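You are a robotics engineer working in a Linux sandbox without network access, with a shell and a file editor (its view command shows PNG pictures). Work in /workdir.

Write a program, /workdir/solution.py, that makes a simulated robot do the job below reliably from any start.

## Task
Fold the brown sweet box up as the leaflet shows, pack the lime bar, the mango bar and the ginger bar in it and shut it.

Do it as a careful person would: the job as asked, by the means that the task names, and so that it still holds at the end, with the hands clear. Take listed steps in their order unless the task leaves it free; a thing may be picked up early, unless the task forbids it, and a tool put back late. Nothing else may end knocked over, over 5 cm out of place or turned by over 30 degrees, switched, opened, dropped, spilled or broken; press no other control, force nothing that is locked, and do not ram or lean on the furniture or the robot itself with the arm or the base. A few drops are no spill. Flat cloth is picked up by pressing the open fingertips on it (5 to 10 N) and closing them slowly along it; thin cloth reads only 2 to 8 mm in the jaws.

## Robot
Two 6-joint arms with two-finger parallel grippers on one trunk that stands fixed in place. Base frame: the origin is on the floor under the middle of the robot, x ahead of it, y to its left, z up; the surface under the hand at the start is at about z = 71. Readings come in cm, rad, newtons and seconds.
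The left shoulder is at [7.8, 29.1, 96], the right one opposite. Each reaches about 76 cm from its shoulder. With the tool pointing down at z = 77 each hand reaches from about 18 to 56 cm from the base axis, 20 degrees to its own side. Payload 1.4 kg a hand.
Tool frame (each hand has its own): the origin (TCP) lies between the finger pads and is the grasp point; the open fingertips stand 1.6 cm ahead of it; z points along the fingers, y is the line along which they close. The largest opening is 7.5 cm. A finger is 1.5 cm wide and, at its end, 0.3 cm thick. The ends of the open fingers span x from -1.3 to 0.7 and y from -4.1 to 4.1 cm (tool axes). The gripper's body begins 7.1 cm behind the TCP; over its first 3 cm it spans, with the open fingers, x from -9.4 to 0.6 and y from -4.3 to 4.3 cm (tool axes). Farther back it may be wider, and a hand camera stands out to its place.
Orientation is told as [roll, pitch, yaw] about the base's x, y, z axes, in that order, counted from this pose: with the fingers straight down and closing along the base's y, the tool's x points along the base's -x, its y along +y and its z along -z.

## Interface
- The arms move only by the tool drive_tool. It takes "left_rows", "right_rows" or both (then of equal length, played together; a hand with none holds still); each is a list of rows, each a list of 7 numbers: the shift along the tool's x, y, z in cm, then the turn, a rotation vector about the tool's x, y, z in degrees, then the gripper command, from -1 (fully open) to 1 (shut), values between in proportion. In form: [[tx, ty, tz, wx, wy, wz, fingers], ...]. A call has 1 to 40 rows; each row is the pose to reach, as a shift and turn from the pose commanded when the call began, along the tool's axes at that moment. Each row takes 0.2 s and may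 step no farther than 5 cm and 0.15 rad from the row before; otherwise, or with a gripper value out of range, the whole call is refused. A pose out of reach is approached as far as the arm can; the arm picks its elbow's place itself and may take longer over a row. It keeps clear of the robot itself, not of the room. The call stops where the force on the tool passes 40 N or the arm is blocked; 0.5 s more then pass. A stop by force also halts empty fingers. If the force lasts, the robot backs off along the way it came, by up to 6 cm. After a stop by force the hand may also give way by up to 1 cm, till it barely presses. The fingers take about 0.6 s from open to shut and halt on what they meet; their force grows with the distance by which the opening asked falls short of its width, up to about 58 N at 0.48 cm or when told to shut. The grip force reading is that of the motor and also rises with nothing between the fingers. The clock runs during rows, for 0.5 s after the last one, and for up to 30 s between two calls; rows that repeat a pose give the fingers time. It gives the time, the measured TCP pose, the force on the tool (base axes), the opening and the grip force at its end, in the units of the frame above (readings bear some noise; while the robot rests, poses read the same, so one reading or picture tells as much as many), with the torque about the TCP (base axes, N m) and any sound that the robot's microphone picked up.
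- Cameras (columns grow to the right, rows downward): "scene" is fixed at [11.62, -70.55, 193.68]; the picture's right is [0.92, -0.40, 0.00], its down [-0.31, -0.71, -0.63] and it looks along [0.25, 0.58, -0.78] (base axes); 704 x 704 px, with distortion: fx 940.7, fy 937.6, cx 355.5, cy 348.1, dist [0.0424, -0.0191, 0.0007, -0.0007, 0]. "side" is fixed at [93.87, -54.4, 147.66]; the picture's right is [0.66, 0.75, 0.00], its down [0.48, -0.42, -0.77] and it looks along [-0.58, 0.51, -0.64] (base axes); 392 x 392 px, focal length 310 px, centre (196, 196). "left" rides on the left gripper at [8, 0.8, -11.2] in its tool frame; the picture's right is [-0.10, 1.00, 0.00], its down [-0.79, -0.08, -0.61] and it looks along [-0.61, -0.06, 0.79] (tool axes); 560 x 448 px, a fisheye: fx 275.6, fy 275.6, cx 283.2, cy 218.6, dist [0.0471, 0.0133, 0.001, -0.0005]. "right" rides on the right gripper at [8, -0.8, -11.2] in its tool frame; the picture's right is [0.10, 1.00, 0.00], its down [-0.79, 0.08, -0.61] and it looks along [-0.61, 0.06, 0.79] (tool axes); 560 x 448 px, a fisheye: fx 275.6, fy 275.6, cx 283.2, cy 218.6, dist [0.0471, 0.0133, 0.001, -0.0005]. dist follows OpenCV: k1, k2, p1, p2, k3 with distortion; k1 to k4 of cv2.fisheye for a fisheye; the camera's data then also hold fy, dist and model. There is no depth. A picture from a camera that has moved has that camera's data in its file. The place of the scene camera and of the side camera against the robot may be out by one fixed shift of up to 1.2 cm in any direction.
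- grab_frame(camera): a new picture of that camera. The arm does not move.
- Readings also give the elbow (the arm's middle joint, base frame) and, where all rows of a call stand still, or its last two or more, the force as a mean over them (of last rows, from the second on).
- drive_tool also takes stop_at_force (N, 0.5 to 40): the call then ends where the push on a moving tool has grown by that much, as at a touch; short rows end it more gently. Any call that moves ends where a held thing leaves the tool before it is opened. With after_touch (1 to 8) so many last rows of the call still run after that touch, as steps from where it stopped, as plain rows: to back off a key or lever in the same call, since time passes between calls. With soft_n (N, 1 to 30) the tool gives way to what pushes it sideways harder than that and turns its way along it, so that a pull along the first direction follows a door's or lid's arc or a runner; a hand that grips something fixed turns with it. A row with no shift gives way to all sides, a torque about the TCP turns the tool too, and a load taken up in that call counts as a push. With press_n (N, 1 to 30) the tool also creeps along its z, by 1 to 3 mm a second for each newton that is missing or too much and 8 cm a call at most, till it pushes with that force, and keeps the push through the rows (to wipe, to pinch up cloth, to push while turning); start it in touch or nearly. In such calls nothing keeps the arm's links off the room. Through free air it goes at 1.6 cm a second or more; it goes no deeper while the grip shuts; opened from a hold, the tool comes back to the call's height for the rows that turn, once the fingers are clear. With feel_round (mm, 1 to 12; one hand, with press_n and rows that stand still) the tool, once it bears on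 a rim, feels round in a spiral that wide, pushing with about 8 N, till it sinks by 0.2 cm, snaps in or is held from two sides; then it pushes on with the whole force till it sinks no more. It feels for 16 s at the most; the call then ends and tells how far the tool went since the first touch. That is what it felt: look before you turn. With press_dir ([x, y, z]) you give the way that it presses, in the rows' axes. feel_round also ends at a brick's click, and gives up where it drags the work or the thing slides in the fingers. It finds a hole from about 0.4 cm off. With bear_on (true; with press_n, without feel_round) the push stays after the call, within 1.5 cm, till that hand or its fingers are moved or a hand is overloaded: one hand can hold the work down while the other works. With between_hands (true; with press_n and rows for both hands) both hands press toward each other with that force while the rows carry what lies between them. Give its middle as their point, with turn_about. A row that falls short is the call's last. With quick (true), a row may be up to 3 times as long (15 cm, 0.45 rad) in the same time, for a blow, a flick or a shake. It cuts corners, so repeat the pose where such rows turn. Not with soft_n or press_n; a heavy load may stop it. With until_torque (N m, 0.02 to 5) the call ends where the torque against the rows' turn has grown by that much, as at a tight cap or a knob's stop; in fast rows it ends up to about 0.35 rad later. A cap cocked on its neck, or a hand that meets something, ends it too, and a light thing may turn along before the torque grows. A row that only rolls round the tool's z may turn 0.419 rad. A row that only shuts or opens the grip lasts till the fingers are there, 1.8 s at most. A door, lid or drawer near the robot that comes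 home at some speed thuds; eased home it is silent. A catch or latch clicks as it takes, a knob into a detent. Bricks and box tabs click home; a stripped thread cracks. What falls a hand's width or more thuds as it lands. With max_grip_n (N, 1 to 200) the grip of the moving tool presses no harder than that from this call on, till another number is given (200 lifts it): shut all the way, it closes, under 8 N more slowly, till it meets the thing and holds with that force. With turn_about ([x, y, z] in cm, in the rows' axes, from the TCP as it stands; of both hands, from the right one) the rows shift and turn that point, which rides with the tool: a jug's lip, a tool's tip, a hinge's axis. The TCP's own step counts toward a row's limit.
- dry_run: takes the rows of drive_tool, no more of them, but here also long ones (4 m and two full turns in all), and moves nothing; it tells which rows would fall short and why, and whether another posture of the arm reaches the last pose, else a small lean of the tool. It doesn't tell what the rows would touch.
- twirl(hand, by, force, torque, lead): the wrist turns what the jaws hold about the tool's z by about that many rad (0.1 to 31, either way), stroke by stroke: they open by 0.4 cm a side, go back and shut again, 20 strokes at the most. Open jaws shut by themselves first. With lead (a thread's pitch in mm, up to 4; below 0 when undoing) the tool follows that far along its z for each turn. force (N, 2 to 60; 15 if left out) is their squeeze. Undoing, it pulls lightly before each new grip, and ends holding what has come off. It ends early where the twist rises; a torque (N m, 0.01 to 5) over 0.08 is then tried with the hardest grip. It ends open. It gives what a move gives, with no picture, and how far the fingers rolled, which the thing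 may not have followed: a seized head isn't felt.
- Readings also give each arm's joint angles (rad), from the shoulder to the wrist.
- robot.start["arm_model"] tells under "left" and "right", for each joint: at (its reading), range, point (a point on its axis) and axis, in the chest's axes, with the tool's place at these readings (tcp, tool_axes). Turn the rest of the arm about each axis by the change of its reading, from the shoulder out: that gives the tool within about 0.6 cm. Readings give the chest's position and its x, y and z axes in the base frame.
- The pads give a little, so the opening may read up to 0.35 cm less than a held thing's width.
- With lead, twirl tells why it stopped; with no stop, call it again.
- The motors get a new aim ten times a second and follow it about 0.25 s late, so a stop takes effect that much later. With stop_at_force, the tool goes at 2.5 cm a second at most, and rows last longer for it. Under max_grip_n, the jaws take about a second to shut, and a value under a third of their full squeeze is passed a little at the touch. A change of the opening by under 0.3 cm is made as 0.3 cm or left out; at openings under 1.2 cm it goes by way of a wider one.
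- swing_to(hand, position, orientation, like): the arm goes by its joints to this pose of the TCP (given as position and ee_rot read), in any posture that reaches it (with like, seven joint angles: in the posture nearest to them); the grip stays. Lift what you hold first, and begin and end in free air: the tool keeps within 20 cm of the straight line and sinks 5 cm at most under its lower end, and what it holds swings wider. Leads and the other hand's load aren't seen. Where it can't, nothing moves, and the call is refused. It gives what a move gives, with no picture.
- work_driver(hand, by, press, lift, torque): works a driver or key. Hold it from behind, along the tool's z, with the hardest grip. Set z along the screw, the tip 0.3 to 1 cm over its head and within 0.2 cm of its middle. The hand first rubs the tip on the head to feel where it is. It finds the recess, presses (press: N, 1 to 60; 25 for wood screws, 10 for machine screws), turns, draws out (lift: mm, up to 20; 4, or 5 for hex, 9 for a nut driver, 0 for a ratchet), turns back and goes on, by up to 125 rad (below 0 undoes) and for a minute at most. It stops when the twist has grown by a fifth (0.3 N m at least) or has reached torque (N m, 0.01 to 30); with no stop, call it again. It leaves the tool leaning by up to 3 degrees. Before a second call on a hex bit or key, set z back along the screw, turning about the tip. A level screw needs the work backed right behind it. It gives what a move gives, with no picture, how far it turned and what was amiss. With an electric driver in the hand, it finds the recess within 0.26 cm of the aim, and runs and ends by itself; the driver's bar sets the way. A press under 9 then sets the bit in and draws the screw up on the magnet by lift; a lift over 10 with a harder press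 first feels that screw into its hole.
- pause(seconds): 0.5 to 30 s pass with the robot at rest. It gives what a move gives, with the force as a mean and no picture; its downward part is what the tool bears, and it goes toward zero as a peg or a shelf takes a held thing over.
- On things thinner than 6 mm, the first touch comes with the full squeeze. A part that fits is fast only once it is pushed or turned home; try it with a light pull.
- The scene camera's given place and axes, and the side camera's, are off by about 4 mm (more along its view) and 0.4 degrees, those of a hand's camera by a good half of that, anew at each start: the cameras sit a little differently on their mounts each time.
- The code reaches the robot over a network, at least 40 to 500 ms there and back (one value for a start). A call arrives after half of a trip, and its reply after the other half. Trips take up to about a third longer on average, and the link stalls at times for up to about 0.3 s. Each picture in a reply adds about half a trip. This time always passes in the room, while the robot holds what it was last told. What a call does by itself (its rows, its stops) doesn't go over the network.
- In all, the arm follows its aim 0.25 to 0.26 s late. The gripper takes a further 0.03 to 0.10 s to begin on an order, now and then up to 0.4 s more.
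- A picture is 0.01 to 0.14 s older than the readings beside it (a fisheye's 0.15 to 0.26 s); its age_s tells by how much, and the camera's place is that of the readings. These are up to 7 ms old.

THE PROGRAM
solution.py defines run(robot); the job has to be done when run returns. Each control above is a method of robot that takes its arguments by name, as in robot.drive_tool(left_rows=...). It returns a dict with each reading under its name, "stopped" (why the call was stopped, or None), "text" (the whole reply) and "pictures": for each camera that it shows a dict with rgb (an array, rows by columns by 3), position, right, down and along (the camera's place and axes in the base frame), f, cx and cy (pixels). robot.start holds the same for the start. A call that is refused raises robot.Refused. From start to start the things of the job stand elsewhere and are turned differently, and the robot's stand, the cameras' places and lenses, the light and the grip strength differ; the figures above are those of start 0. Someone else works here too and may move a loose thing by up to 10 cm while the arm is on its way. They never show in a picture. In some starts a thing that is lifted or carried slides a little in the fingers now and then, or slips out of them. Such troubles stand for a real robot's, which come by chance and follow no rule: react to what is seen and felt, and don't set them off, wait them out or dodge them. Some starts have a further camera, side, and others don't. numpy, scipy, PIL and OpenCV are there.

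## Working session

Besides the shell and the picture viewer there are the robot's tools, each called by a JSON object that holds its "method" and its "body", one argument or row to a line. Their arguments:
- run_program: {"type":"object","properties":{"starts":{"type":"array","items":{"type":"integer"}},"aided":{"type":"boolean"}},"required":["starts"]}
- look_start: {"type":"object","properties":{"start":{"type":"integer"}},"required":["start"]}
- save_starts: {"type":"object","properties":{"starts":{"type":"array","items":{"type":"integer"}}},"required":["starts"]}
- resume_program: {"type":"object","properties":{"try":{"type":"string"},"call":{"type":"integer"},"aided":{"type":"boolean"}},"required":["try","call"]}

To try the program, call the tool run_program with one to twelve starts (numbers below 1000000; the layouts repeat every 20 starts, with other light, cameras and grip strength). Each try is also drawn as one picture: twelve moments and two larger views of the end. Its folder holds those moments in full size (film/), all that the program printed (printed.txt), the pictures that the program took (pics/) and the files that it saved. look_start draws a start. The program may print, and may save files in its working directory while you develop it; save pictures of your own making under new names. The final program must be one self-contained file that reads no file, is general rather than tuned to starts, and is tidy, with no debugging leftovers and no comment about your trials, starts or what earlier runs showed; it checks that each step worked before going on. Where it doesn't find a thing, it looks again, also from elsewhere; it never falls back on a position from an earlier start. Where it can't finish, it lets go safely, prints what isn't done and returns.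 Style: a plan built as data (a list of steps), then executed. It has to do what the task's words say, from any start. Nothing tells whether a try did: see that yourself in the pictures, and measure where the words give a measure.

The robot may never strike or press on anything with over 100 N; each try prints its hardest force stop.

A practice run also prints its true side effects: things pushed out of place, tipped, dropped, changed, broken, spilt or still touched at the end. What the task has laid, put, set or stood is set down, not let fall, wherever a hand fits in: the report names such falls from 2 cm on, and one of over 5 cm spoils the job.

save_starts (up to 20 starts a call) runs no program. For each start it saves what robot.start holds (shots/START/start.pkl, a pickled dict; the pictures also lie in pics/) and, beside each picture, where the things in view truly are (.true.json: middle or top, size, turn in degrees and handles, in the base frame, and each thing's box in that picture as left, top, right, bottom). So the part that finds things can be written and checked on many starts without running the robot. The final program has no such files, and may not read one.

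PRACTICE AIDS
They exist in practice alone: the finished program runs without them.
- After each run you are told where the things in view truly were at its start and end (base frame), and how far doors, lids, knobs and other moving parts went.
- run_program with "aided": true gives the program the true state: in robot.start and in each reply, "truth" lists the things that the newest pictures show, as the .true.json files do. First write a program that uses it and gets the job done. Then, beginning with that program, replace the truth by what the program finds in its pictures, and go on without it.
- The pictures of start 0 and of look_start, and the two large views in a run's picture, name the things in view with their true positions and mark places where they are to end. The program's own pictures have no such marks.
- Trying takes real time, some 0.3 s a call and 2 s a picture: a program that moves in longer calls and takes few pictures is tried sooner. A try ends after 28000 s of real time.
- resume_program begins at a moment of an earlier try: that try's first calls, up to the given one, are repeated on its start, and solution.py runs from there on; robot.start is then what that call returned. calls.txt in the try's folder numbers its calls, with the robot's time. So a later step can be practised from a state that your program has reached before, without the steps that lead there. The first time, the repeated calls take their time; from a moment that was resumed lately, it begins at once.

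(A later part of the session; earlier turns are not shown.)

```bash
cd /workdir && cat src/h_pliers.py src/j_slide.py src/k_ears.py
```

```text
# ---------------------------------------------------------------- folding a flap with one hand

CREASE_STIFFNESS = 0.066
PAD_STIFFNESS = 57


def springs_to(fold):
    """The angle at which a crease comes to rest after it was held at this one."""
    return max(0.0, 0.63 * fold - 7)


def fold_for(rest):
    return (rest + 7) / 0.63


class Pliers:
    """One fingertip pins the panel that lies on the table while the other finger folds its flap up and over.

    Points are (u, z) across the crease: u runs from the crease out along the flat flap.
    """

    STEEP = 38

    def __init__(self, world, panel, along, flip):
        i = BLANK.index[panel]
        self.length, self.width, span, middle = FLAPS[panel]
        self.panel, self.out, self.start = panel, world.axes @ BLANK.out[i], max(0.0, world.angle(panel))
        self.origin = world.at(*(BLANK.pivot[i] + (middle + along * span) * BLANK.axis[i]))
        self.flip, self.low = flip, self.start < self.STEEP
        self.away = max(0, self.out @ unit((self.origin - world.arms['left'].points[0]) * (1, 1, 0)))
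        self.edge, self.press = self.face(self.start, 1)[-1, 0], np.interp(self.start, (18, 30, 45), (25, 20, 18))
        self.pin = np.array([-0.4 if self.low else -min(OPEN - 0.7 - self.edge, self.length + 0.5), HALF_CARD])
        self.level = np.degrees(np.interp(self.start, (3, 10), (-0.26, -0.15)) / (self.edge - self.pin[0]))

    def vector(self, u, z):
        return u * self.out + z * EZ

    def face(self, angle, side):
        """Points on the flap's outer (1) or inner (-1) face."""
        radius = np.linspace(0, self.length, 60)[:, None]
        return radius * (cos(angle), sin(angle)) + side * HALF_CARD * np.array([sin(angle), -cos(angle)])

    def resists(self, angle):
        """The force with which the edge springs back."""
        return CREASE_STIFFNESS * self.width * np.clip(angle - self.start, 0, 0.37 * angle + 7) / self.length

    def way(self, tilt, gap, press=0.0, inward=0.0, lift=0.0, slide=0.0, squeeze=0.0):
        closing = self.vector(cos(tilt), sin(tilt))
        inward -= self.away * np.clip(tilt / 20, 0, 1) * (inward + 0.15)
        pin = self.origin + self.vector(*(self.pin + (slide, lift + 0.15 * abs(sin(tilt)))))
        R = frame(self.vector(sin(tilt), -cos(tilt)), self.flip * closing)
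        return Way(pin + (0.15 + gap / 2) * closing, R, max(0.0, gap - squeeze), -press * self.vector(inward, 1), pin)

    def follow(self, arm):
        """Takes the pin to be where it has got to. Gives the tool's tilt."""
        tip, R = arm.pose()
        closing = self.flip * R[:, 1]
        shift = tip - (0.15 + arm.opening / 2) * closing - self.origin
        self.pin[0] = shift @ self.out
        self.origin = self.origin + (shift - self.pin[0] * self.out) * (1, 1, 0)
        return np.degrees(np.arcsin(closing[2]))

    def down(self):
        gap = min(self.edge - self.pin[0] + (0.7 if self.low else 0.9), OPEN)
        over = self.length * sin(min(self.start + 10, 90)) + 1.5
        ways = [self.way(self.level, gap, lift=lift) for lift in (over, 0.8, -0.3)]
        return ways + [self.way(self.level, gap, 12), self.way(self.level, gap, self.press, 0.1)]

    def roll(self, arm, tilt, gap):
        """The flap's edge sticks to the pad and rises as the tool rolls."""
        return self.way(tilt, arm.opening, min(self.press, np.interp(tilt, (15, 33), (25, 21))), 0.2).moved(gap=gap)

    def upright(self, arm):
        """The closing pad drives the flap upright."""
        gaps = np.linspace(min(self.edge - self.pin[0], arm.opening), 0.35, 8)
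        return [self.way(self.level, gap, 20, 0.3, squeeze=0.4) for gap in gaps]

    def overfold(self, start, goal, most_tilt):
        """Drives a steep flap on and presses it down toward the pin."""
        ways = []
        for angle in np.linspace(start, goal, int(abs(goal - start) / 3) + 2):
            outer, inner = self.face(angle, 1) - self.pin, self.face(angle, -1) - self.pin
            tilt = min(max(self.level, 1.1 * (angle - max(self.start, 78))), heading(outer[34]), most_tilt)
            closing, up = (cos(tilt), sin(tilt)), (-sin(tilt), cos(tilt))
            if ways and (inner @ closing).min() < 0.25:
                break
            gap = (outer[34] @ closing if angle > 155 else (outer[outer @ up > -0.1] @ closing).max(initial=0)) - 0.15
            ways.append(self.way(tilt, gap, np.interp(angle, (70, 110), (17, 21)), 0.25))
        return ways

    def release(self, arm):
        tilt = self.follow(arm)
        if self.low:
            return [self.way(tilt, min(self.length + 1.6, OPEN), 12)]
        return [self.way(tilt, arm.opening + 0.6, 18), self.way(tilt / 2, OPEN, 14), self.way(0, OPEN, 10)]

    def lookout(self):
        """A place from which the flap's edge is seen against the table."""
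        return self.way(0, OPEN, lift=6.5, slide=-14 - self.pin[0])


def plan_pliers(rig, panel):
    """The pliers for the most effective stroke that the left arm can reach, and their greatest tilt."""
    world, options = rig.world, []
    rims = world.rims([panel] + BLANK.borne_by(panel))
    for tilt in (40, 37, 34, 31, 28, 25, 22) if world.angle(panel) < Pliers.STEEP else (31, 27, 24, 20):
        for along in (0, -1, 1):
            for flip in (1, -1):
                pliers = Pliers(world, panel, along, flip)
                checks = [pliers.way(-2, 7, 23), pliers.way(tilt, 4.2, 21, 0.2) if pliers.low else pliers.way(tilt, 3, 19, 0.2)]
                if min(way.clearance(rims) for way in checks) > 0.3:
                    options.append((checks, 0.012 * tilt - 0.025 * abs(along), (pliers, tilt)))
    return rig.choose('left', options, 'the ' + panel)


def set_down(rig, pliers):
    """Presses the pin on the card, touching down anew where it lands aside. Tells whether it bears."""
    arm, down, shift = rig.arms['left'], pliers.down(), 0
    rig.move('left', down[:2], max_grip_n=35)
    for _ in range(3 * pliers.low):
        shift += (down[1].tip - arm.pose()[0]) @ pliers.out
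        rig.move('left', [way.moved(shift * pliers.out) for way in down[1:3]], speed=0.8)
        print('     touch', round(shift, 2), round((arm.pose()[0] - down[2].tip) @ pliers.out, 2))  # DEV
        if abs((arm.pose()[0] - down[2].tip) @ pliers.out) < 0.25:
            break
    return rig.move('left', [way.moved(shift * pliers.out) for way in down[2:]], speed=0.8)


def grip_edge(rig, pliers):
    """Closes on a low flap's edge, which slides the pin into the crease. Tells what the edge does, or None after a stop."""
    arm = rig.arms['left']
    pliers.level -= np.clip(pliers.follow(arm) - pliers.level, -1.5, 1.5)
    width, wanted = pliers.edge - 0.2, np.interp(pliers.start, (3, 13), (16, 22))
    for _ in range(4):
        if arm.gap < width + 0.1 and not rig.move('left', [pliers.roll(arm, pliers.level, width + 0.15)], rest=0):
            return None
        if not rig.move('left', [pliers.roll(arm, pliers.level, width - wanted / PAD_STIFFNESS)]):
            return None
        pliers.follow(arm)
        tell(rig, 'left', pliers.panel, width)  # DEV
        if arm.grip > 0.72 * wanted:
            break
        if pliers.start > 18 and arm.grip < 6 and arm.opening < pliers.edge - 0.5:
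            return 'yields'
        width = arm.gap + (arm.grip / PAD_STIFFNESS if arm.grip > 1 else -0.05)
    return 'resists'


def pry(rig, pliers, goal, most_tilt):
    """Raises a flap that is gripped by its edge while the grip lasts. Gives how far."""
    arm, risen = rig.arms['left'], 0
    most = min(goal - pliers.start, most_tilt - pliers.level)
    while risen < most and arm.grip * (0.4 + sin(pliers.start)) > pliers.resists(pliers.start + risen + 5):
        steps = np.linspace(risen, min(risen + 6, most), 5)[1:]
        if not rig.move('left', [pliers.roll(arm, pliers.level + step, arm.gap) for step in steps], rest=0):
            break
        risen = steps[-1]
    return pliers.start + risen


def press_over(rig, pliers, goal, most_tilt):
    """Folds a steep flap over to the goal, minding where the pin has slid to. Gives how far."""
    reached = pliers.start
    for angle in (78, 105, goal - 20, goal - 7, goal):
        if reached < angle <= goal:
            if not rig.move('left', pliers.overfold(reached, angle, most_tilt), speed=0.6, spin=0.055, rest=2):
                break
            tell(rig, 'left', pliers.panel, angle)  # DEV
            pliers.follow(rig.arms['left'])
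            reached = angle
    return reached


def stroke(rig, pliers, goal, most_tilt):
    """Folds a flap as far toward the goal as one stroke can, holds it and lets it go. Gives about how far that was."""
    arm = rig.arms['left']
    edge = set_down(rig, pliers) and (grip_edge(rig, pliers) if pliers.low else 'steep')
    if edge == 'steep':
        reached = press_over(rig, pliers, goal, most_tilt)
    elif edge == 'resists':
        reached = pry(rig, pliers, goal, most_tilt)
    elif edge == 'yields':
        rig.move('left', pliers.upright(arm), speed=0.6, rest=4)
        reached = np.degrees(np.arccos(min(arm.opening / pliers.length, 1)))
    else:
        reached = pliers.start
        rig.move('left', [Way(*arm.pose(), min(arm.opening + 1.5, OPEN))], rest=2)
    tell(rig, 'left', pliers.panel, reached)  # DEV
    if edge:
        rig.wait(4)
        rig.move('left', pliers.release(arm), speed=0.45)
    rig.lift_off('left', pliers.length + 1.5)
    return reached


def fold_once(rig, panel, goal, done=lambda: False):
    """Makes one stroke on a flap, unless it is done, and looks how it stays. Gives about how far the stroke went."""
    world = rig.world
    place_box(rig)
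    if not rig.approach('left', lambda: [plan_pliers(rig, panel)[0].down()], done):
        return 0
    pliers, most_tilt = plan_pliers(rig, panel)
    reached = stroke(rig, pliers, goal, most_tilt)
    world.stir(0.5, 2)
    world.expect(panel, 90, 6)
    if reached > 135:
        for ear in BLANK.borne_by(panel):
            world.expect(ear, 0.6 * (138 - reached), 3.9)
    rig.travel('left', pliers.lookout())
    rig.measure('left', panel, max(pliers.start, springs_to(reached)), 6 if pliers.low else 10)
    return reached


def fold_flap(rig, panel, least, goal):
    """Folds a flap toward the goal, stroke by stroke, till it stays at the least angle."""
    world, most = rig.world, min(goal + 12, 176)

    def done():
        return world.beyond(panel, least)

    for _ in range(12):
        reached = fold_once(rig, panel, goal, done)
        if done():
            return
        if reached >= goal:
            goal = min(goal + np.clip(fold_for(least + 3) - fold_for(world.angle(panel)), 0, 8), most)
    raise Failed(f'the {panel} does not stay folded')


def press_side(rig, side, goal):
    """Presses a standing side inward once more, so that it comes to rest nearer to upright."""
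    for _ in range(3):
        if fold_once(rig, side, goal) >= goal - 7 and rig.world.beyond(side, 72):
            return
    raise Failed(f'the {side} does not stay upright')


# ---------------------------------------------------------------- sliding the box

def drag_box(rig, x, y):
    """Presses the shut fingers on the base and drags the box to a place."""
    world, arm = rig.world, rig.arms['left']

    def plan():
        point = world.at(np.clip(44 - world.origin[0], -3, 1.5), 0, HALF_CARD)
        way = Way(point, leaning(heading(point - arm.points[0]), 0, 0), 0)
        return [[way.moved(8 * EZ), way.moved(EZ), way.moved(-0.3 * EZ), way.moved(force=-10 * EZ)]]

    for _ in range(5):
        ways, = rig.approach('left', plan)
        shift = np.r_[(x, y) - world.origin[:2], 0]
        if np.linalg.norm(shift) < 1.3:
            return
        rig.move('left', ways[1:2], max_grip_n=10)
        rig.move('left', ways[2:], speed=0.8)
        before, pull = arm.pose()[0], 2.0
        for _ in range(4):
            rig.move('left', [ways[-1].moved(shift, force=pull * unit(shift) - 10 * EZ)], speed=0.7)
            short = (before + shift - arm.pose()[0]) @ unit(shift)
            if short < 0.4:
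                break
            pull += min(1.5 * short, 2)
        world.x[:2] += (arm.pose()[0] - before)[:2]
        rig.lift_off('left')
        world.stir(1.2, 3)
    raise Failed('the blank does not come along')


def slide_box(rig, x, y, yaw):
    """Takes the box by its near side and slides it to where both hands reach it."""
    world = rig.world

    def plan():
        options = []
        point, out, normal = world.spot('left side', 1.8)
        for flip in (1, -1):
            grasp = Way(point, frame(-out, flip * normal), 0)
            carry = []
            for s in np.linspace(0, 1, 6):
                Q = turn(EZ, s * (yaw - world.yaw))
                middle = world.origin + s * np.array([x - world.origin[0], y - world.origin[1], 0])
                carry.append(Way(middle + Q @ (point - world.origin) + 0.25 * EZ, Q @ grasp.R, 0))
            options.append(([grasp, carry[-1]], 0, [grasp.moved(5 * out, 3.5), grasp.moved(gap=3.5), grasp] + carry))
        return [rig.choose('left', options, 'the near side')]

    for _ in range(4):
        ways, = rig.approach('left', plan)
        if np.hypot(x - world.origin[0], y - world.origin[1]) < 1.2 and abs(yaw - world.yaw) < 4:
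            return
        rig.move('left', ways[:2], speed=1.5, max_grip_n=18)
        rig.move('left', ways[2:3], rest=7)
        rig.move('left', ways[3:] + [ways[-1].moved(-0.25 * EZ)], speed=1.0, spin=0.06)
        rig.move('left', [ways[-1].moved(-0.25 * EZ, 3.5)], rest=3)
        rig.move('left', [ways[-1].moved(-5 * ways[-1].R[:, 2], 3.5)], speed=1.5)
        world.x[[0, 1, 3]] = x, y, np.radians(yaw)
        world.stir(1, 4)
    raise Failed('the box does not come along')


def place_box(rig):
    """Brings the box to the place where it is wanted, unless it is near enough."""
    world, (x, y, yaw, slack, twist) = rig.world, rig.place
    if world.origin[0] > x - 1.3 and np.linalg.norm((x, y) - world.origin[:2]) < slack and abs(yaw - world.yaw) < twist:
        return
    rig.park('right')
    if world.angle('left side') > 65:
        slide_box(rig, x, y, yaw)
    else:
        drag_box(rig, x, y)


# ---------------------------------------------------------------- pushing with one hand while the other holds

FINGERS = np.array([(x, y, -h) for h in np.arange(0, 8.1, 0.5) for x in (0.6, -0.8 - h) for y in (-0.3 - 0.23 * h, 0.3 + 0.23 * h)])


def hold_down(rig, hand, y, azimuth, tilt, roll, force):
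    """Presses the shut fingers on the middle line of the base, tilted toward an azimuth of the box, and leaves them there."""
    world = rig.world

    def plan():
        point, rims, options = world.at(0, y, HALF_CARD), world.rims(), []
        for more_azimuth in (0, -8, 8, -16, 16, -24, 24):
            for more_tilt in (0, -5, -10):
                R = leaning(world.yaw + azimuth + more_azimuth, tilt + more_tilt, roll)
                way = Way(point - min(FINGERS[:4] @ R.T, key=lambda corner: corner[2]), R, 0, at=point)
                ways = [way.moved(7 * EZ), way.moved(EZ), way.moved(-0.3 * EZ), way.moved(force=-force / 2 * EZ),
                        way.moved(force=-force * EZ)]
                if way.clearance(rims) > 0.6:
                    options.append((ways[::4], -0.002 * abs(more_azimuth) - 0.006 * abs(more_tilt), ways))
        return [rig.choose(hand, options, 'the base')]

    ways, = rig.approach(hand, plan)
    rig.move(hand, ways[:2], max_grip_n=10)
    for share in (1, 0.75, 0.55):
        pressing = [way.moved(force=share * way.force) for way in ways[2:]]
        if rig.move(hand, pressing, speed=0.8):
            rig.holds[hand] = pressing[-1]
            where(rig, hand, 'hold')  # DEV
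            return
    raise Failed(f'the {hand} hand cannot hold the box down')


def plan_ear(rig, hand, ear, goal):
    """Ways that bring the shut fingers down behind an ear, push it round and let it go."""
    world, start, side = rig.world, rig.world.angle(ear), ear.split()[0] + ' side'
    radius, top = (4.6 if 'front' in ear else 3.9), world.origin[2] + 4.6
    toward = heading(world.spot(ear, 0)[0] - rig.arms[hand].points[0])
    rims, behind = world.rims([ear]), start - 14 if start > 25 else min(start - 14, -36)

    def pushing(R, angle, force=0.0, heights=(1.8, 2.8, 1.5)):
        point, _, normal = world.spot(ear, radius, changed={ear: angle})
        rise = radius * sin(max(angle, 0)) * max(0, cos(world.angle(side)))
        tip = np.r_[point[:2], world.origin[2] + rise + np.interp(angle, (0, 90, goal), heights)]
        fingers = tip + FINGERS @ R.T
        height = top + 6 * sin(max(angle, 0)) * cos(world.angle(side))
        reach = ((fingers[fingers[:, 2] < height] - point) @ normal).max() + HALF_CARD
        flat = unit(normal * (1, 1, 0))
        return Way(tip - reach * flat / (flat @ normal), R, 0, force * flat, point), reach

    options = []
    for tilt in (0, 12, 22, 32):
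        for roll in range(-105, 106, 15):
            R = leaning(toward, tilt, roll)
            ways, reaches = zip(*(pushing(R, angle) for angle in np.linspace(behind, goal, 5)))
            if min(way.clearance(rims) for way in ways) > 0.3:
                options.append((ways, -0.08 * reaches[-1] - 0.03 * np.mean(reaches) - 0.002 * tilt, R))
    R = rig.choose(hand, options, 'the ' + ear)
    first = pushing(R, behind)[0]
    push = [pushing(R, angle, np.interp(angle, (start, goal), (0.2, 0.6)))[0] for angle in np.arange(goal, behind + 4, -10)[::-1]]
    back = [pushing(R, angle, heights=(1.0, 1.1, 1.5))[0] for angle in np.linspace(goal - 10, springs_to(goal) - 22, 6)]
    return [first.moved(6 * EZ), first], push, back + [back[-1].moved(6 * EZ)]


def fold_ear(rig, hand, ear):
    world, side, goals = rig.world, ear.split()[0] + ' side', [148]

    def act(down, push, back):
        rig.move(hand, down, speed=1.5, max_grip_n=10)
        rig.move(hand, push, speed=1.0)
        rig.insist(hand, push[-1], unit(push[-1].force), 3)
        peek(rig, hand)  # DEV
        rig.wait(4)
        rig.move(hand, back, speed=1.2)
        world.stir()
        world.expect(ear, springs_to(goals[-1]), 20)
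        world.expect(side, world.angle(side) - 1, 3.5)
        goals.append(goals[-1] + 6)

    rig.achieve(hand, lambda: plan_ear(rig, hand, ear, goals[-1]), act, lambda: world.beyond(ear, 79), f'the {ear} does not stay folded')
```

```bash
cd /workdir && cat src/m_lid.py src/o_shut.py src/p_plan.py; cat dev/x3.py dev/mk.py dev/harness.py dev/guard.py
```

```text
# ---------------------------------------------------------------- the lid

LID_LENGTH = 13.3


def lift_lid(rig):
    """Takes the near wing by its faces and swings the lid up by it till the back wall's crease gives."""
    world = rig.world

    def holding(flip, lean, angle, gap=0.0, lift=0.0):
        point, out, normal = world.spot('left lid wing', 1.4, 1.0, {'back wall': angle})
        _, along, up = world.spot('lid', 0, changed={'back wall': angle})
        return Way(point, frame(-out * cos(lean) - along * sin(lean), flip * normal), gap, lift * up)

    def plan():
        start, options = world.angle('back wall'), []
        for flip in (1, -1):
            for lean in (28, 20, 12):
                around = holding(flip, lean, start, 3.5)
                lift = [holding(flip, lean, angle, 0, np.interp(angle, (start, start + 20), (0, 2.3))) for angle in np.linspace(start, 44, 9)]
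                if around.clearance(world.rims(['left lid wing'])) > 0.2:
                    options.append((lift[::4], 0.003 * lean, ([around.moved(-6 * around.R[:, 2]), around], lift)))
        return rig.choose('left', options, 'the lid')

    def act(down, lift):
        rig.move('left', down, speed=1.5, max_grip_n=18)
        rig.move('left', lift[:1], rest=6)
        rig.move('left', lift[1:], speed=0.8, spin=0.06)
        rig.wait(4)
        rig.move('left', [way.moved(force=(0, 0, 0)) for way in lift[-2:4:-1]], speed=1.0, spin=0.06)
        rig.move('left', [Way(*rig.arms['left'].pose(), 3.5)], rest=3)
        rig.lift_off('left', 6)
        world.stir(0.5)
        world.expect('back wall', 19, 8)
        world.expect('lid', 0, 6)

    rig.achieve('left', plan, act, lambda: world.beyond('back wall', 13), 'the lid does not come up')


def behind_lid(world, R, gap, back, lid, radius, push=0.0):
    """The upper fingertip on the lid as it stands at these angles; an open lower one stays behind the back wall."""
    lower = -gap * R[:, 1] * np.sign(R[2, 1])
    if gap > 0 and lid > 20:
        radius = min(radius, (lower @ world.axes[:, 1] - 0.1) / sin(lid))
    point, out, normal = world.spot('lid', radius, changed={'back wall': back, 'lid': lid})
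    fingers = FINGERS @ R.T
    reach = (fingers[fingers @ out < LID_LENGTH - radius] @ normal).max() + HALF_CARD
    return Way(point - reach * normal + lower / 2, R, gap, push * normal, point)


def plan_lid(rig, arc, gap=0.0):
    """Ways that bring the left fingers behind the lid, and push it along an arc of (back wall, lid, radius, push)."""
    world, options = rig.world, []
    back, lid = world.angle('back wall'), world.angle('lid')
    edge, _, normal = world.spot('lid', LID_LENGTH)
    for tilt in (38, 33) if gap else (48, 42, 36):
        for azimuth in (-90, -75, -60):
            for roll in (-90,) if gap else (-135, -110, -90):
                R = leaning(world.yaw + azimuth, tilt, roll)
                near = behind_lid(world, R, gap, back, lid, 12).moved(-1.2 * normal)
                far = near.moved(max(0, (edge - near.at) @ world.axes[:, 1] + 1.8) * world.axes[:, 1] + EZ)
                push = [behind_lid(world, R, gap, *step) for step in arc if step[0] + step[1] > back + lid + 5 or step is arc[-1]]
                if (np.vstack([FINGERS, HAND_POINTS[2:]]) @ R.T + near.tip)[:, 2].min() > world.origin[2] + 0.8:
                    options.append(([far, near] + push[::2], 0.003 * tilt - 0.001 * azimuth - 0.0005 * abs(roll + 90), ([far, near], push)))
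    return rig.choose('left', options, 'the lid')


def raise_back(rig):
    """Pushes the lid from behind till the back wall stands and the lid's own crease has given."""
    world = rig.world
    arc = [(25, 0, 11.5, 0.5), (37, 0, 10.5, 1), (50, 2, 9, 1.5), (65, 4, 8, 2.5), (78, 6, 7.5, 3), (90, 10, 7.5, 3.5), (90, 25, 7.5, 3.5)]

    def act(down, push):
        rig.move('left', down, speed=1.5, max_grip_n=10)
        rig.move('left', push, speed=1.0)
        peek(rig, 'right')  # DEV
        rig.wait(4)
        rig.move('left', [way.moved(force=(0, 0, 0)) for way in push[::-1]] + down[::-1], speed=1.5)
        world.stir(0.5)
        world.expect('back wall', 46, 8)
        world.expect('lid', 10, 8)

    rig.achieve('left', lambda: plan_lid(rig, arc), act, lambda: world.beyond('back wall', 38), 'the back wall does not stay up')


# ---------------------------------------------------------------- shutting the box

TUCKED = 106


def on_flap(world, R, lid, flap, push=0.0):
    """Shut fingertips on the outer face of the lid's flap."""
    point, _, normal = world.spot('lid flap', 2.9, changed={'lid': lid, 'lid flap': flap})
    return Way(point - 0.35 * normal, R, 0, push * normal)


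def tuck_in(rig):
    """The left hand lowers the lid and backs the box up, while the right one pushes the flap in behind the front wall."""
    world, across = rig.world, rig.world.axes[:, 1]
    arc = [(58, 12, 11.5, 0.6), (72, 15, 10.5, 1), (86, 20, 9.5, 1.5), (90, 35, 8, 1.8), (90, 50, 6.2, 2.2), (90, 62, 6, 2.4)]

    def strokes(flip, tilt):
        return [[facing(world, flip, y, z, tilt) for y, z in ((-10, 6), (-7.7, 3.5), (-11, 4), (-11, 10), (-5.7, 5.5))]]

    def backing(lid, push, against):
        way = behind_lid(world, lower[0].R, OPEN, 89, lid, 9, push)
        return way.moved(force=way.force - against * across)

    rig.travel('right', plan_front(rig, strokes, 'the front wall')[0][0], over=8)
    fence, = rig.approach('right', lambda: plan_front(rig, strokes, 'the front wall'))
    rig.move('right', fence[1:2], speed=1.0, max_grip_n=10)
    down, lower = rig.approach('left', lambda: plan_lid(rig, arc, OPEN))
    rig.move('left', down, speed=1.5)
    rig.move('left', lower, speed=1.0)
    left, right = rig.guide('left', lower[-1:], 2, speed=0.8), np.zeros(3)
    rig.move('right', fence[2:4], speed=1.5)
    world.stir(0.3, 1)
    world.expect('back wall', 89, 1)
    world.expect('lid', 63, 6)
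    rig.look('right')
    start, rest = world.angle('lid'), world.angle('lid flap')
    rig.move('right', [on_flap(world, fence[0].R, start, rest - 25)], speed=1.2)
    steps = [(start, flap) for flap in np.linspace(rest + 5, TUCKED, 5)] + [(lid, TUCKED) for lid in np.linspace(start, 74.5, 5)[1:]]
    for lid, flap in steps:
        force = np.clip(flap - rest, 5, 38) / 6
        right = rig.guide('right', [on_flap(world, fence[0].R, lid, flap, force)], 4, right, speed=0.7)
        left = rig.guide('left', [backing(lid, 2.4, 0.6 * force)], 4, left, speed=0.7)
    rig.guide('left', [backing(79, 4, 3)], 5, left, speed=0.7)
    rig.move('left', [backing(79, 4, 0)], speed=1.0)
    here = Way(*rig.arms['right'].pose(), 0)
    rig.move('right', [here.moved(-height * here.R[:, 2]) for height in (1, 5)], speed=1.0)
    rig.lift_off('left', 7)
    world.stir(0.5, 2)
    world.expect('back wall', 85, 3)
    world.expect('lid flap', 94, 5)
    rig.measure('right', 'lid', 82, 6)
    rig.park('left')


def press_lid(rig):
    """Presses the lid home by its front edge."""
    world = rig.world

    def strokes(flip, tilt):
        _, y, z = world.local(world.spot('lid', 11.8)[0])
        return [[facing(world, flip, y, z + 2.5, tilt), facing(world, flip, -4.4, 4.95, tilt, press=3)]]

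    ways, = rig.approach('right', lambda: plan_front(rig, strokes, 'the lid'))
    rig.move('right', ways, speed=0.8, max_grip_n=10)
    rig.insist('right', ways[-1], -EZ, 12)
    where(rig, 'right', 'pressed'); peek(rig, 'right')  # DEV
    rig.wait(4)
    rig.lift_off('right', 7)
    rig.wait(3)
    world.stir(0.3, 1)
    world.expect('back wall', 87.5, 1)
    world.expect('lid flap', 87, 2)
    rig.measure('right', 'lid', 92, 5)


def shut_box(rig):
    world = rig.world

    def lowered():
        return world.angle('back wall') + world.angle('lid')

    for _ in range(3):
        if lowered() < 160:
            tuck_in(rig)
        if lowered() >= 160:
            press_lid(rig)
        if lowered() > 175 and world.doubt('lid') < 4:
            return
    raise Failed('the lid does not stay shut')


# ---------------------------------------------------------------- the plan

def find_box(rig):
    rig.world.update('left', rig.world.view('left', rig.robot.start['pictures']['left']))
    rig.survey('left')


Place = namedtuple('Place', 'x y yaw slack twist', defaults=(2.2, 6))
Hold = namedtuple('Hold', 'y azimuth tilt roll force')
Step = namedtuple('Step', 'what hand action arguments place hold', defaults=((), None, None))

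IN_REACH, FOR_SIDES, FOR_FRONT = Place(45.2, 17.5, 0, 2.8, 90), Place(40.5, 17.5, -10), Place(42.3, 10.5, -10, 1.6)
FOR_WING, FOR_LID = Place(40, 10.5, -10), Place(42, 11.5, -13)
FROM_FRONT, BY_MIDDLE = Hold(-4, 65, 36, 90, 12), Hold(1, 75, 36, 90, 14)
FROM_BEHIND, FAR_BEHIND = Hold(2.5, -90, 33, 180, 20), Hold(4.2, -90, 38, 180, 14)

# Each step: the hand that works, where the box has to stand for it, and how the other hand holds its base down.
PLAN = [
    Step('find the blank', 'left', find_box),
    Step('fold the left side up', 'left', fold_flap, ('left side', 68, 138), IN_REACH),
    Step('press the left side over', 'left', press_side, ('left side', 153), FOR_SIDES),
    Step('start the crease of the inner wall', 'left', fold_flap, ('inner wall', 24, 56), FOR_SIDES),
    Step('fold the right side up', 'left', fold_flap, ('right side', 68, 138), FOR_SIDES),
    Step('press the right side over', 'left', press_side, ('right side', 142), FOR_SIDES),
    Step('look with the right hand', 'right', Rig.survey, ('right',), FOR_SIDES),
    Step('fold the left back ear in', 'left', fold_ear, ('left', 'left back ear'), FOR_SIDES, FROM_FRONT),
    Step('fold the right back ear in', 'left', fold_ear, ('left', 'right back ear'), FOR_SIDES, FROM_FRONT),
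    Step('fold the left front ear in', 'right', fold_ear, ('right', 'left front ear'), FOR_SIDES, FROM_BEHIND),
    Step('fold the right front ear in', 'right', fold_ear, ('right', 'right front ear'), FOR_SIDES, FROM_BEHIND),
    Step('crease the inner wall', 'right', crease_inner_wall, (), FOR_SIDES, FROM_BEHIND),
    Step('crease the front wall', 'right', crease_front_wall, (), FOR_SIDES, FROM_BEHIND),
    Step('fold the front wall up', 'right', raise_front, (), FOR_SIDES, FROM_BEHIND),
    Step('stand the right side upright', 'left', press_side, ('right side', 90), FOR_FRONT),
    Step('roll the front wall into its slots', 'right', latch_front, (), FOR_FRONT, FAR_BEHIND),
    Step('fold the right wing in', 'left', fold_flap, ('right lid wing', 85, 166), FOR_WING),
    Step('fold the left wing in', 'left', fold_flap, ('left lid wing', 85, 166), FOR_LID),
    Step('fold the flap of the lid in', 'left', fold_flap, ('lid flap', 54, 113), FOR_LID),
    Step('crease the back wall', 'left', lift_lid, (), FOR_LID, BY_MIDDLE),
    Step('fold the back wall up', 'left', raise_back, (), FOR_LID, BY_MIDDLE),
    Step('pack the lime bar', 'right', pack_bar, ('lime', 4.4), FOR_LID),
    Step('pack the mango bar', 'right', pack_bar, ('mango', 0), FOR_LID),
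    Step('pack the ginger bar', 'right', pack_bar, ('ginger', -4.4), FOR_LID),
    Step('shut the box', 'right', shut_box, (), FOR_LID),
]


def prepare(rig, step, before):
    """Brings the box to its place for a step, and the idle hand to its post."""
    idle = OTHER[step.hand]
    if rig.holds and step.hold == before.hold:
        return
    for holder in list(rig.holds):
        rig.park(OTHER[holder])
        rig.lift_off(holder, 9)
    if rig.place:
        place_box(rig)
    if step.hold:
        rig.park(step.hand)
        hold_down(rig, idle, *step.hold)
    else:
        rig.park(idle)


def clear_hands(rig):
    """Lets go of the card, draws both hands back and parks them."""
    for hand in sorted(HANDS, key=lambda hand: hand in rig.holds):
        arm = rig.arms[hand]
        with suppress(Failed, rig.robot.Refused):
            if arm.grip > 2 and arm.opening > 0.2:
                rig.move(hand, [Way(*arm.pose(), min(arm.opening + 2, OPEN))], rest=3)
            if arm.pose()[0][2] < rig.world.origin[2] + 6:
                rig.lift_off(hand, 8)
        rig.holds.pop(hand, None)
        with suppress(Failed, rig.robot.Refused):
            rig.park(hand)


def carry_out(rig, step, before):
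    """Does a step. After a failure it clears the hands, looks at the box anew and sets it straight. Tells whether it worked."""
    rig.place = step.place
    for attempt in range(3):
        try:
            if attempt > 0:
                rig.world.stir(1, 4, 3)
                rig.survey('left')
                rig.place = step.place and step.place._replace(slack=0.6 * step.place.slack, twist=0.7 * step.place.twist)
            prepare(rig, step, before)
            step.action(rig, *step.arguments)
            return True
        except (Failed, rig.robot.Refused) as trouble:
            print(f'{step.what}: {trouble}')
            clear_hands(rig)
    return False


def run(robot):
    rig = Rig(robot)
    for number, step in enumerate(PLAN):
        if not carry_out(rig, step, PLAN[number - 1]):
            print('Not done:', '; '.join(left.what for left in PLAN[number:]))
            return
        print('Done:', step.what)
    clear_hands(rig)
NAMES='find side side2 iw far far2 surv lbe rbe lfe rfe up lift raise nudge roll rwing lwing flap liftlid back lime mango ginger shut'.split()
assert len(NAMES)==len(PLAN)
def main(rig):
    for k in range(NAMES.index(FROM) if FROM else 0,len(PLAN)):
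        snap(rig,NAMES[k])
        if NAMES[k]==UNTIL: return
        if not carry_out(rig,PLAN[k],PLAN[k-1]): print('GAVE UP at',NAMES[k]); return
    clear_hands(rig); snap(rig,'done')
#!/usr/bin/env python3
"""mk.py exp.py [RUNprefix:stepname ...] ; env LIMIT UNTIL"""
import sys,glob,pickle,base64,zlib,os,py_compile
os.chdir('/workdir')
s=''.join(open(f).read() for f in sorted(glob.glob('src/*.py')))
states=[]
for a in sys.argv[2:]:
    run,step=a.split(':')
    for f in glob.glob(f'runs/{run}/dev.pkl') or sorted(glob.glob(f'runs/{run}*/dev.pkl')):
        for n,(name,blob,key) in pickle.load(open(f,'rb'))['snaps'].items():
            if name==step: states.append((n,name,key,base64.b64encode(zlib.compress(blob)).decode())); print(f.split('/')[1],n,name)
s+='UNTIL=%r\n'%os.environ.get('UNTIL')
s+=f'STATES={states!r}\n'+open('dev/harness.py').read()+open(sys.argv[1]).read()+'\n'+open('dev/guard.py').read().replace('LIMIT_S',os.environ.get('LIMIT','600'))
open('solution.py','w').write(s); py_compile.compile('solution.py',doraise=True)


# ================= dev harness
import pickle, base64, time, zlib
np.set_printoptions(precision=2, suppress=True, linewidth=170)
class Proxy:
    def __init__(s, robot, n0):
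        s.tried = -99; s.r, s.n, s.log, s.start, s.Refused, s.truth = robot, n0, [], robot.start, robot.Refused, robot.start.get('truth')
    def __getattr__(s, name):
        f = getattr(s.r, name)
        def call(**k):
            r = f(**k); s.n += 1; s.t = r.get('time_s')
            if r.get('truth'): s.truth = r['truth']
            s.log.append((s.n, name, k, {a: b for a, b in r.items() if a not in ('pictures', 'text')}))
            odd = [f'{a}={str(r[a])[:90]}' for a in r if not a.startswith(('left_', 'right_', 'chest')) and a not in ('stopped', 'text', 'time_s', 'truth', 'pictures', 'taken') and 'allow' not in a and 'stop' not in a]
            if r.get('stopped') or odd: print(f'   #{s.n}', (r.get('stopped') or '').replace('; the commanded pose is now the measured one', '').replace('stopped in ', 'STOP '), *odd)
            return r
        return call
def short(n): return ''.join(w[0] for w in n.split()) if ' ' in n else n
def truth_of(rig): return {t['name'].replace('brown sweet box', '').strip(): t for t in rig.robot.truth or []}
LOOKS = []
_update = World.update
def _upd(self, hand, picture):
    rig = RIG[0]; rob = rig.robot
    LOOKS.append((rob.n, hand, pickle.dumps(self), rob.truth))
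    _fit = World.fit; got = []
    def fit(s, h, v): got.append(_fit(s, h, v)); return got[-1]
    World.fit = fit
    try: ok = _update(self, hand, picture)
    finally: World.fit = _fit
    f, moved = got[-1]; T = truth_of(rig); b = T.get(''); out = []
    for n in BLANK.names[1:]:
        a, t = self.angle(n), T.get(n, {}).get('now')
        if abs(a) > 2 or (t and abs(t) > 2):
            if VERBOSE or self.doubt(n) > 4 or (t is not None and abs(t - a) > 3.5) or abs(a - LAST.get(n, 0)) > 3:
                out.append(f"{short(n)} {a:.0f}" + (f"~{self.doubt(n):.0f}" if self.doubt(n) > 2 else '') + (f"/{t:.0f}" if t is not None else ''))
        LAST[n] = a
    e = '' if not b else f" err({self.x[0]-b['centre'][0]:.1f} {self.x[1]-b['centre'][1]:.1f} {self.x[2]-b['centre'][2]:.1f} {self.yaw-b['yaw']:.0f} t{b.get('tilt')})"
    print(f"  #{rob.n} {hand[0]} {'' if ok else 'NOT SEEN '}{'WIDE ' if moved else ''}{f.share:.2f}/{f.seen:.0f} box {self.x[0]:.1f} {self.x[1]:.1f} {self.yaw:.0f}{e}", *out)
    return ok
World.update = _upd
RIG, LAST, VERBOSE, SNAPS = [None], {}, False, {}
def snap(rig, name):
    r = rig.take(rig.robot.pause(seconds=0.5)); rob = rig.robot; rig.robot = None; rig.view = None; rig.place = None
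    SNAPS[rob.n] = (name, pickle.dumps(rig.__dict__), [r['time_s'], *r['left_position'], *r['right_position']]); rig.robot = rob
    print(f'== {name} @{rob.n} t={r["time_s"]}')
    finish()
FROM = None
def begin(robot):
    global FROM
    r = robot.start
    if r.get('time_s', 0) > 0.1:
        key = np.array([r['time_s'], *r['left_position'], *r['right_position']])
        n, FROM, k, blob = min(STATES, key=lambda s: np.abs(key - s[2]).sum()); print('resumed', FROM, n, 'mismatch', np.abs(key - k).max().round(2))
        rig = Rig.__new__(Rig); rig.__dict__.update(Loader(io.BytesIO(zlib.decompress(base64.b64decode(blob)))).load()); rig.robot = Proxy(robot, n)
        rig.__dict__.setdefault('holds', {}); rig.__dict__.setdefault('packed', []); rig.__dict__.setdefault('clicks', 0); rig.world.__dict__.setdefault('locked', np.zeros(14, bool))
        for a in rig.arms.values(): a.__dict__.setdefault('adrift', False); a.__dict__.setdefault('carried', None)
    else: rig = Rig(Proxy(robot, 0))
    RIG[0] = rig; return rig
import io, sys, types
class Loader(pickle.Unpickler):
    def find_class(s, m, n): return globals()[n] if n in ('Arm', 'World', 'Way', 'Rig') else super().find_class(m, n)
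_m = types.ModuleType('boxdev'); sys.modules['boxdev'] = _m
for _c in (Arm, World, Way, Rig): _c.__module__ = 'boxdev'; setattr(_m, _c.__name__, _c)
def finish():
    pickle.dump(dict(log=RIG[0].robot.log, looks=LOOKS, snaps=SNAPS, moves=MOVES), open('dev.pkl', 'wb'))
MOVES = []
_move = Rig.move
def _mv(self, hand, ways, *a, **k):
    arm = self.arms[hand]; q0, c0 = arm.q.copy(), arm.command.copy(); r = _move(self, hand, ways, *a, **k)
    MOVES.append(dict(n=self.robot.n, hand=hand, q0=q0, c0=c0, q=arm.q.copy(), c=arm.command.copy(), aim=arm.aim.copy(), load=arm.load.copy(), g=arm.weight(arm.q), ok=r)); return r
Rig.move = _mv
def where(rig, hand, tag=''):
    tip, R = rig.arms[hand].pose(); w = rig.world; a = rig.arms[hand]
    print(f'    {tag} {hand[0]} tip', w.local(tip), 'z', R[:, 2] @ w.axes, 'dq', np.degrees(a.q - a.aim).round(1), 'gap', a.opening)
def run(robot):
    import contextlib, traceback
    with open('out.txt', 'w', buffering=1) as f, contextlib.redirect_stdout(f):
        rig = begin(robot)
        try: main(rig)
        except Exception: traceback.print_exc(limit=-3, file=f)
        finally: finish()
def peek(rig, hand, *panels):
    T = truth_of(rig)
    if any(p not in T for p in panels) and rig.robot.truth and getattr(rig.robot, 'tried', -99) < rig.robot.n - 12: rig.picture(hand); rig.robot.tried = rig.robot.n; T = truth_of(rig)
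    print(f'    #{rig.robot.n} true', {short(n): t['now'] for n, t in T.items() if abs(t.get('now', 0)) > 1.5 and (n in panels or abs(t['now'] - rig.world.angle(n)) > 4)})
def tell(rig,hand,panel,tag=''):
    T=truth_of(rig); a=rig.arms[hand]; tip,R=a.pose(); w=rig.world; i=BLANK.index[panel]
    out=w.axes@BLANK.out[i]; o=w.at(*BLANK.pivot[i]); c=R[:,1]*np.sign(R[:,1]@out)
    inner,outer=tip-c*a.opening/2-o,tip+c*a.opening/2-o
    r=[l for l in rig.robot.log if hand+'_gripper_force' in l[3]][-1][3]
    print(f"   #{rig.robot.n} {np.round(tag,2) if not isinstance(tag,str) else tag} tilt {np.degrees(np.arcsin(c[2])):.1f} in {inner@out:.2f} gap {a.opening:.2f} G {r[hand+'_gripper_force']} a {T.get(panel,{}).get('now')}")
def _guarded(inner, wall=LIMIT_S):
    def run(robot):
        import threading, os, sys, traceback, time
        main = threading.get_ident(); t0 = time.time()
        def stop():
            print('WATCHDOG'); finish(); traceback.print_stack(sys._current_frames()[main], file=sys.stdout); sys.stdout.flush(); os._exit(3)
        t = threading.Timer(wall, stop); t.daemon = True; t.start()
        try: inner(robot)
        finally: t.cancel(); print('real s', round(time.time() - t0), 'cpu', round(time.process_time()))
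    return run
run = _guarded(run)
```

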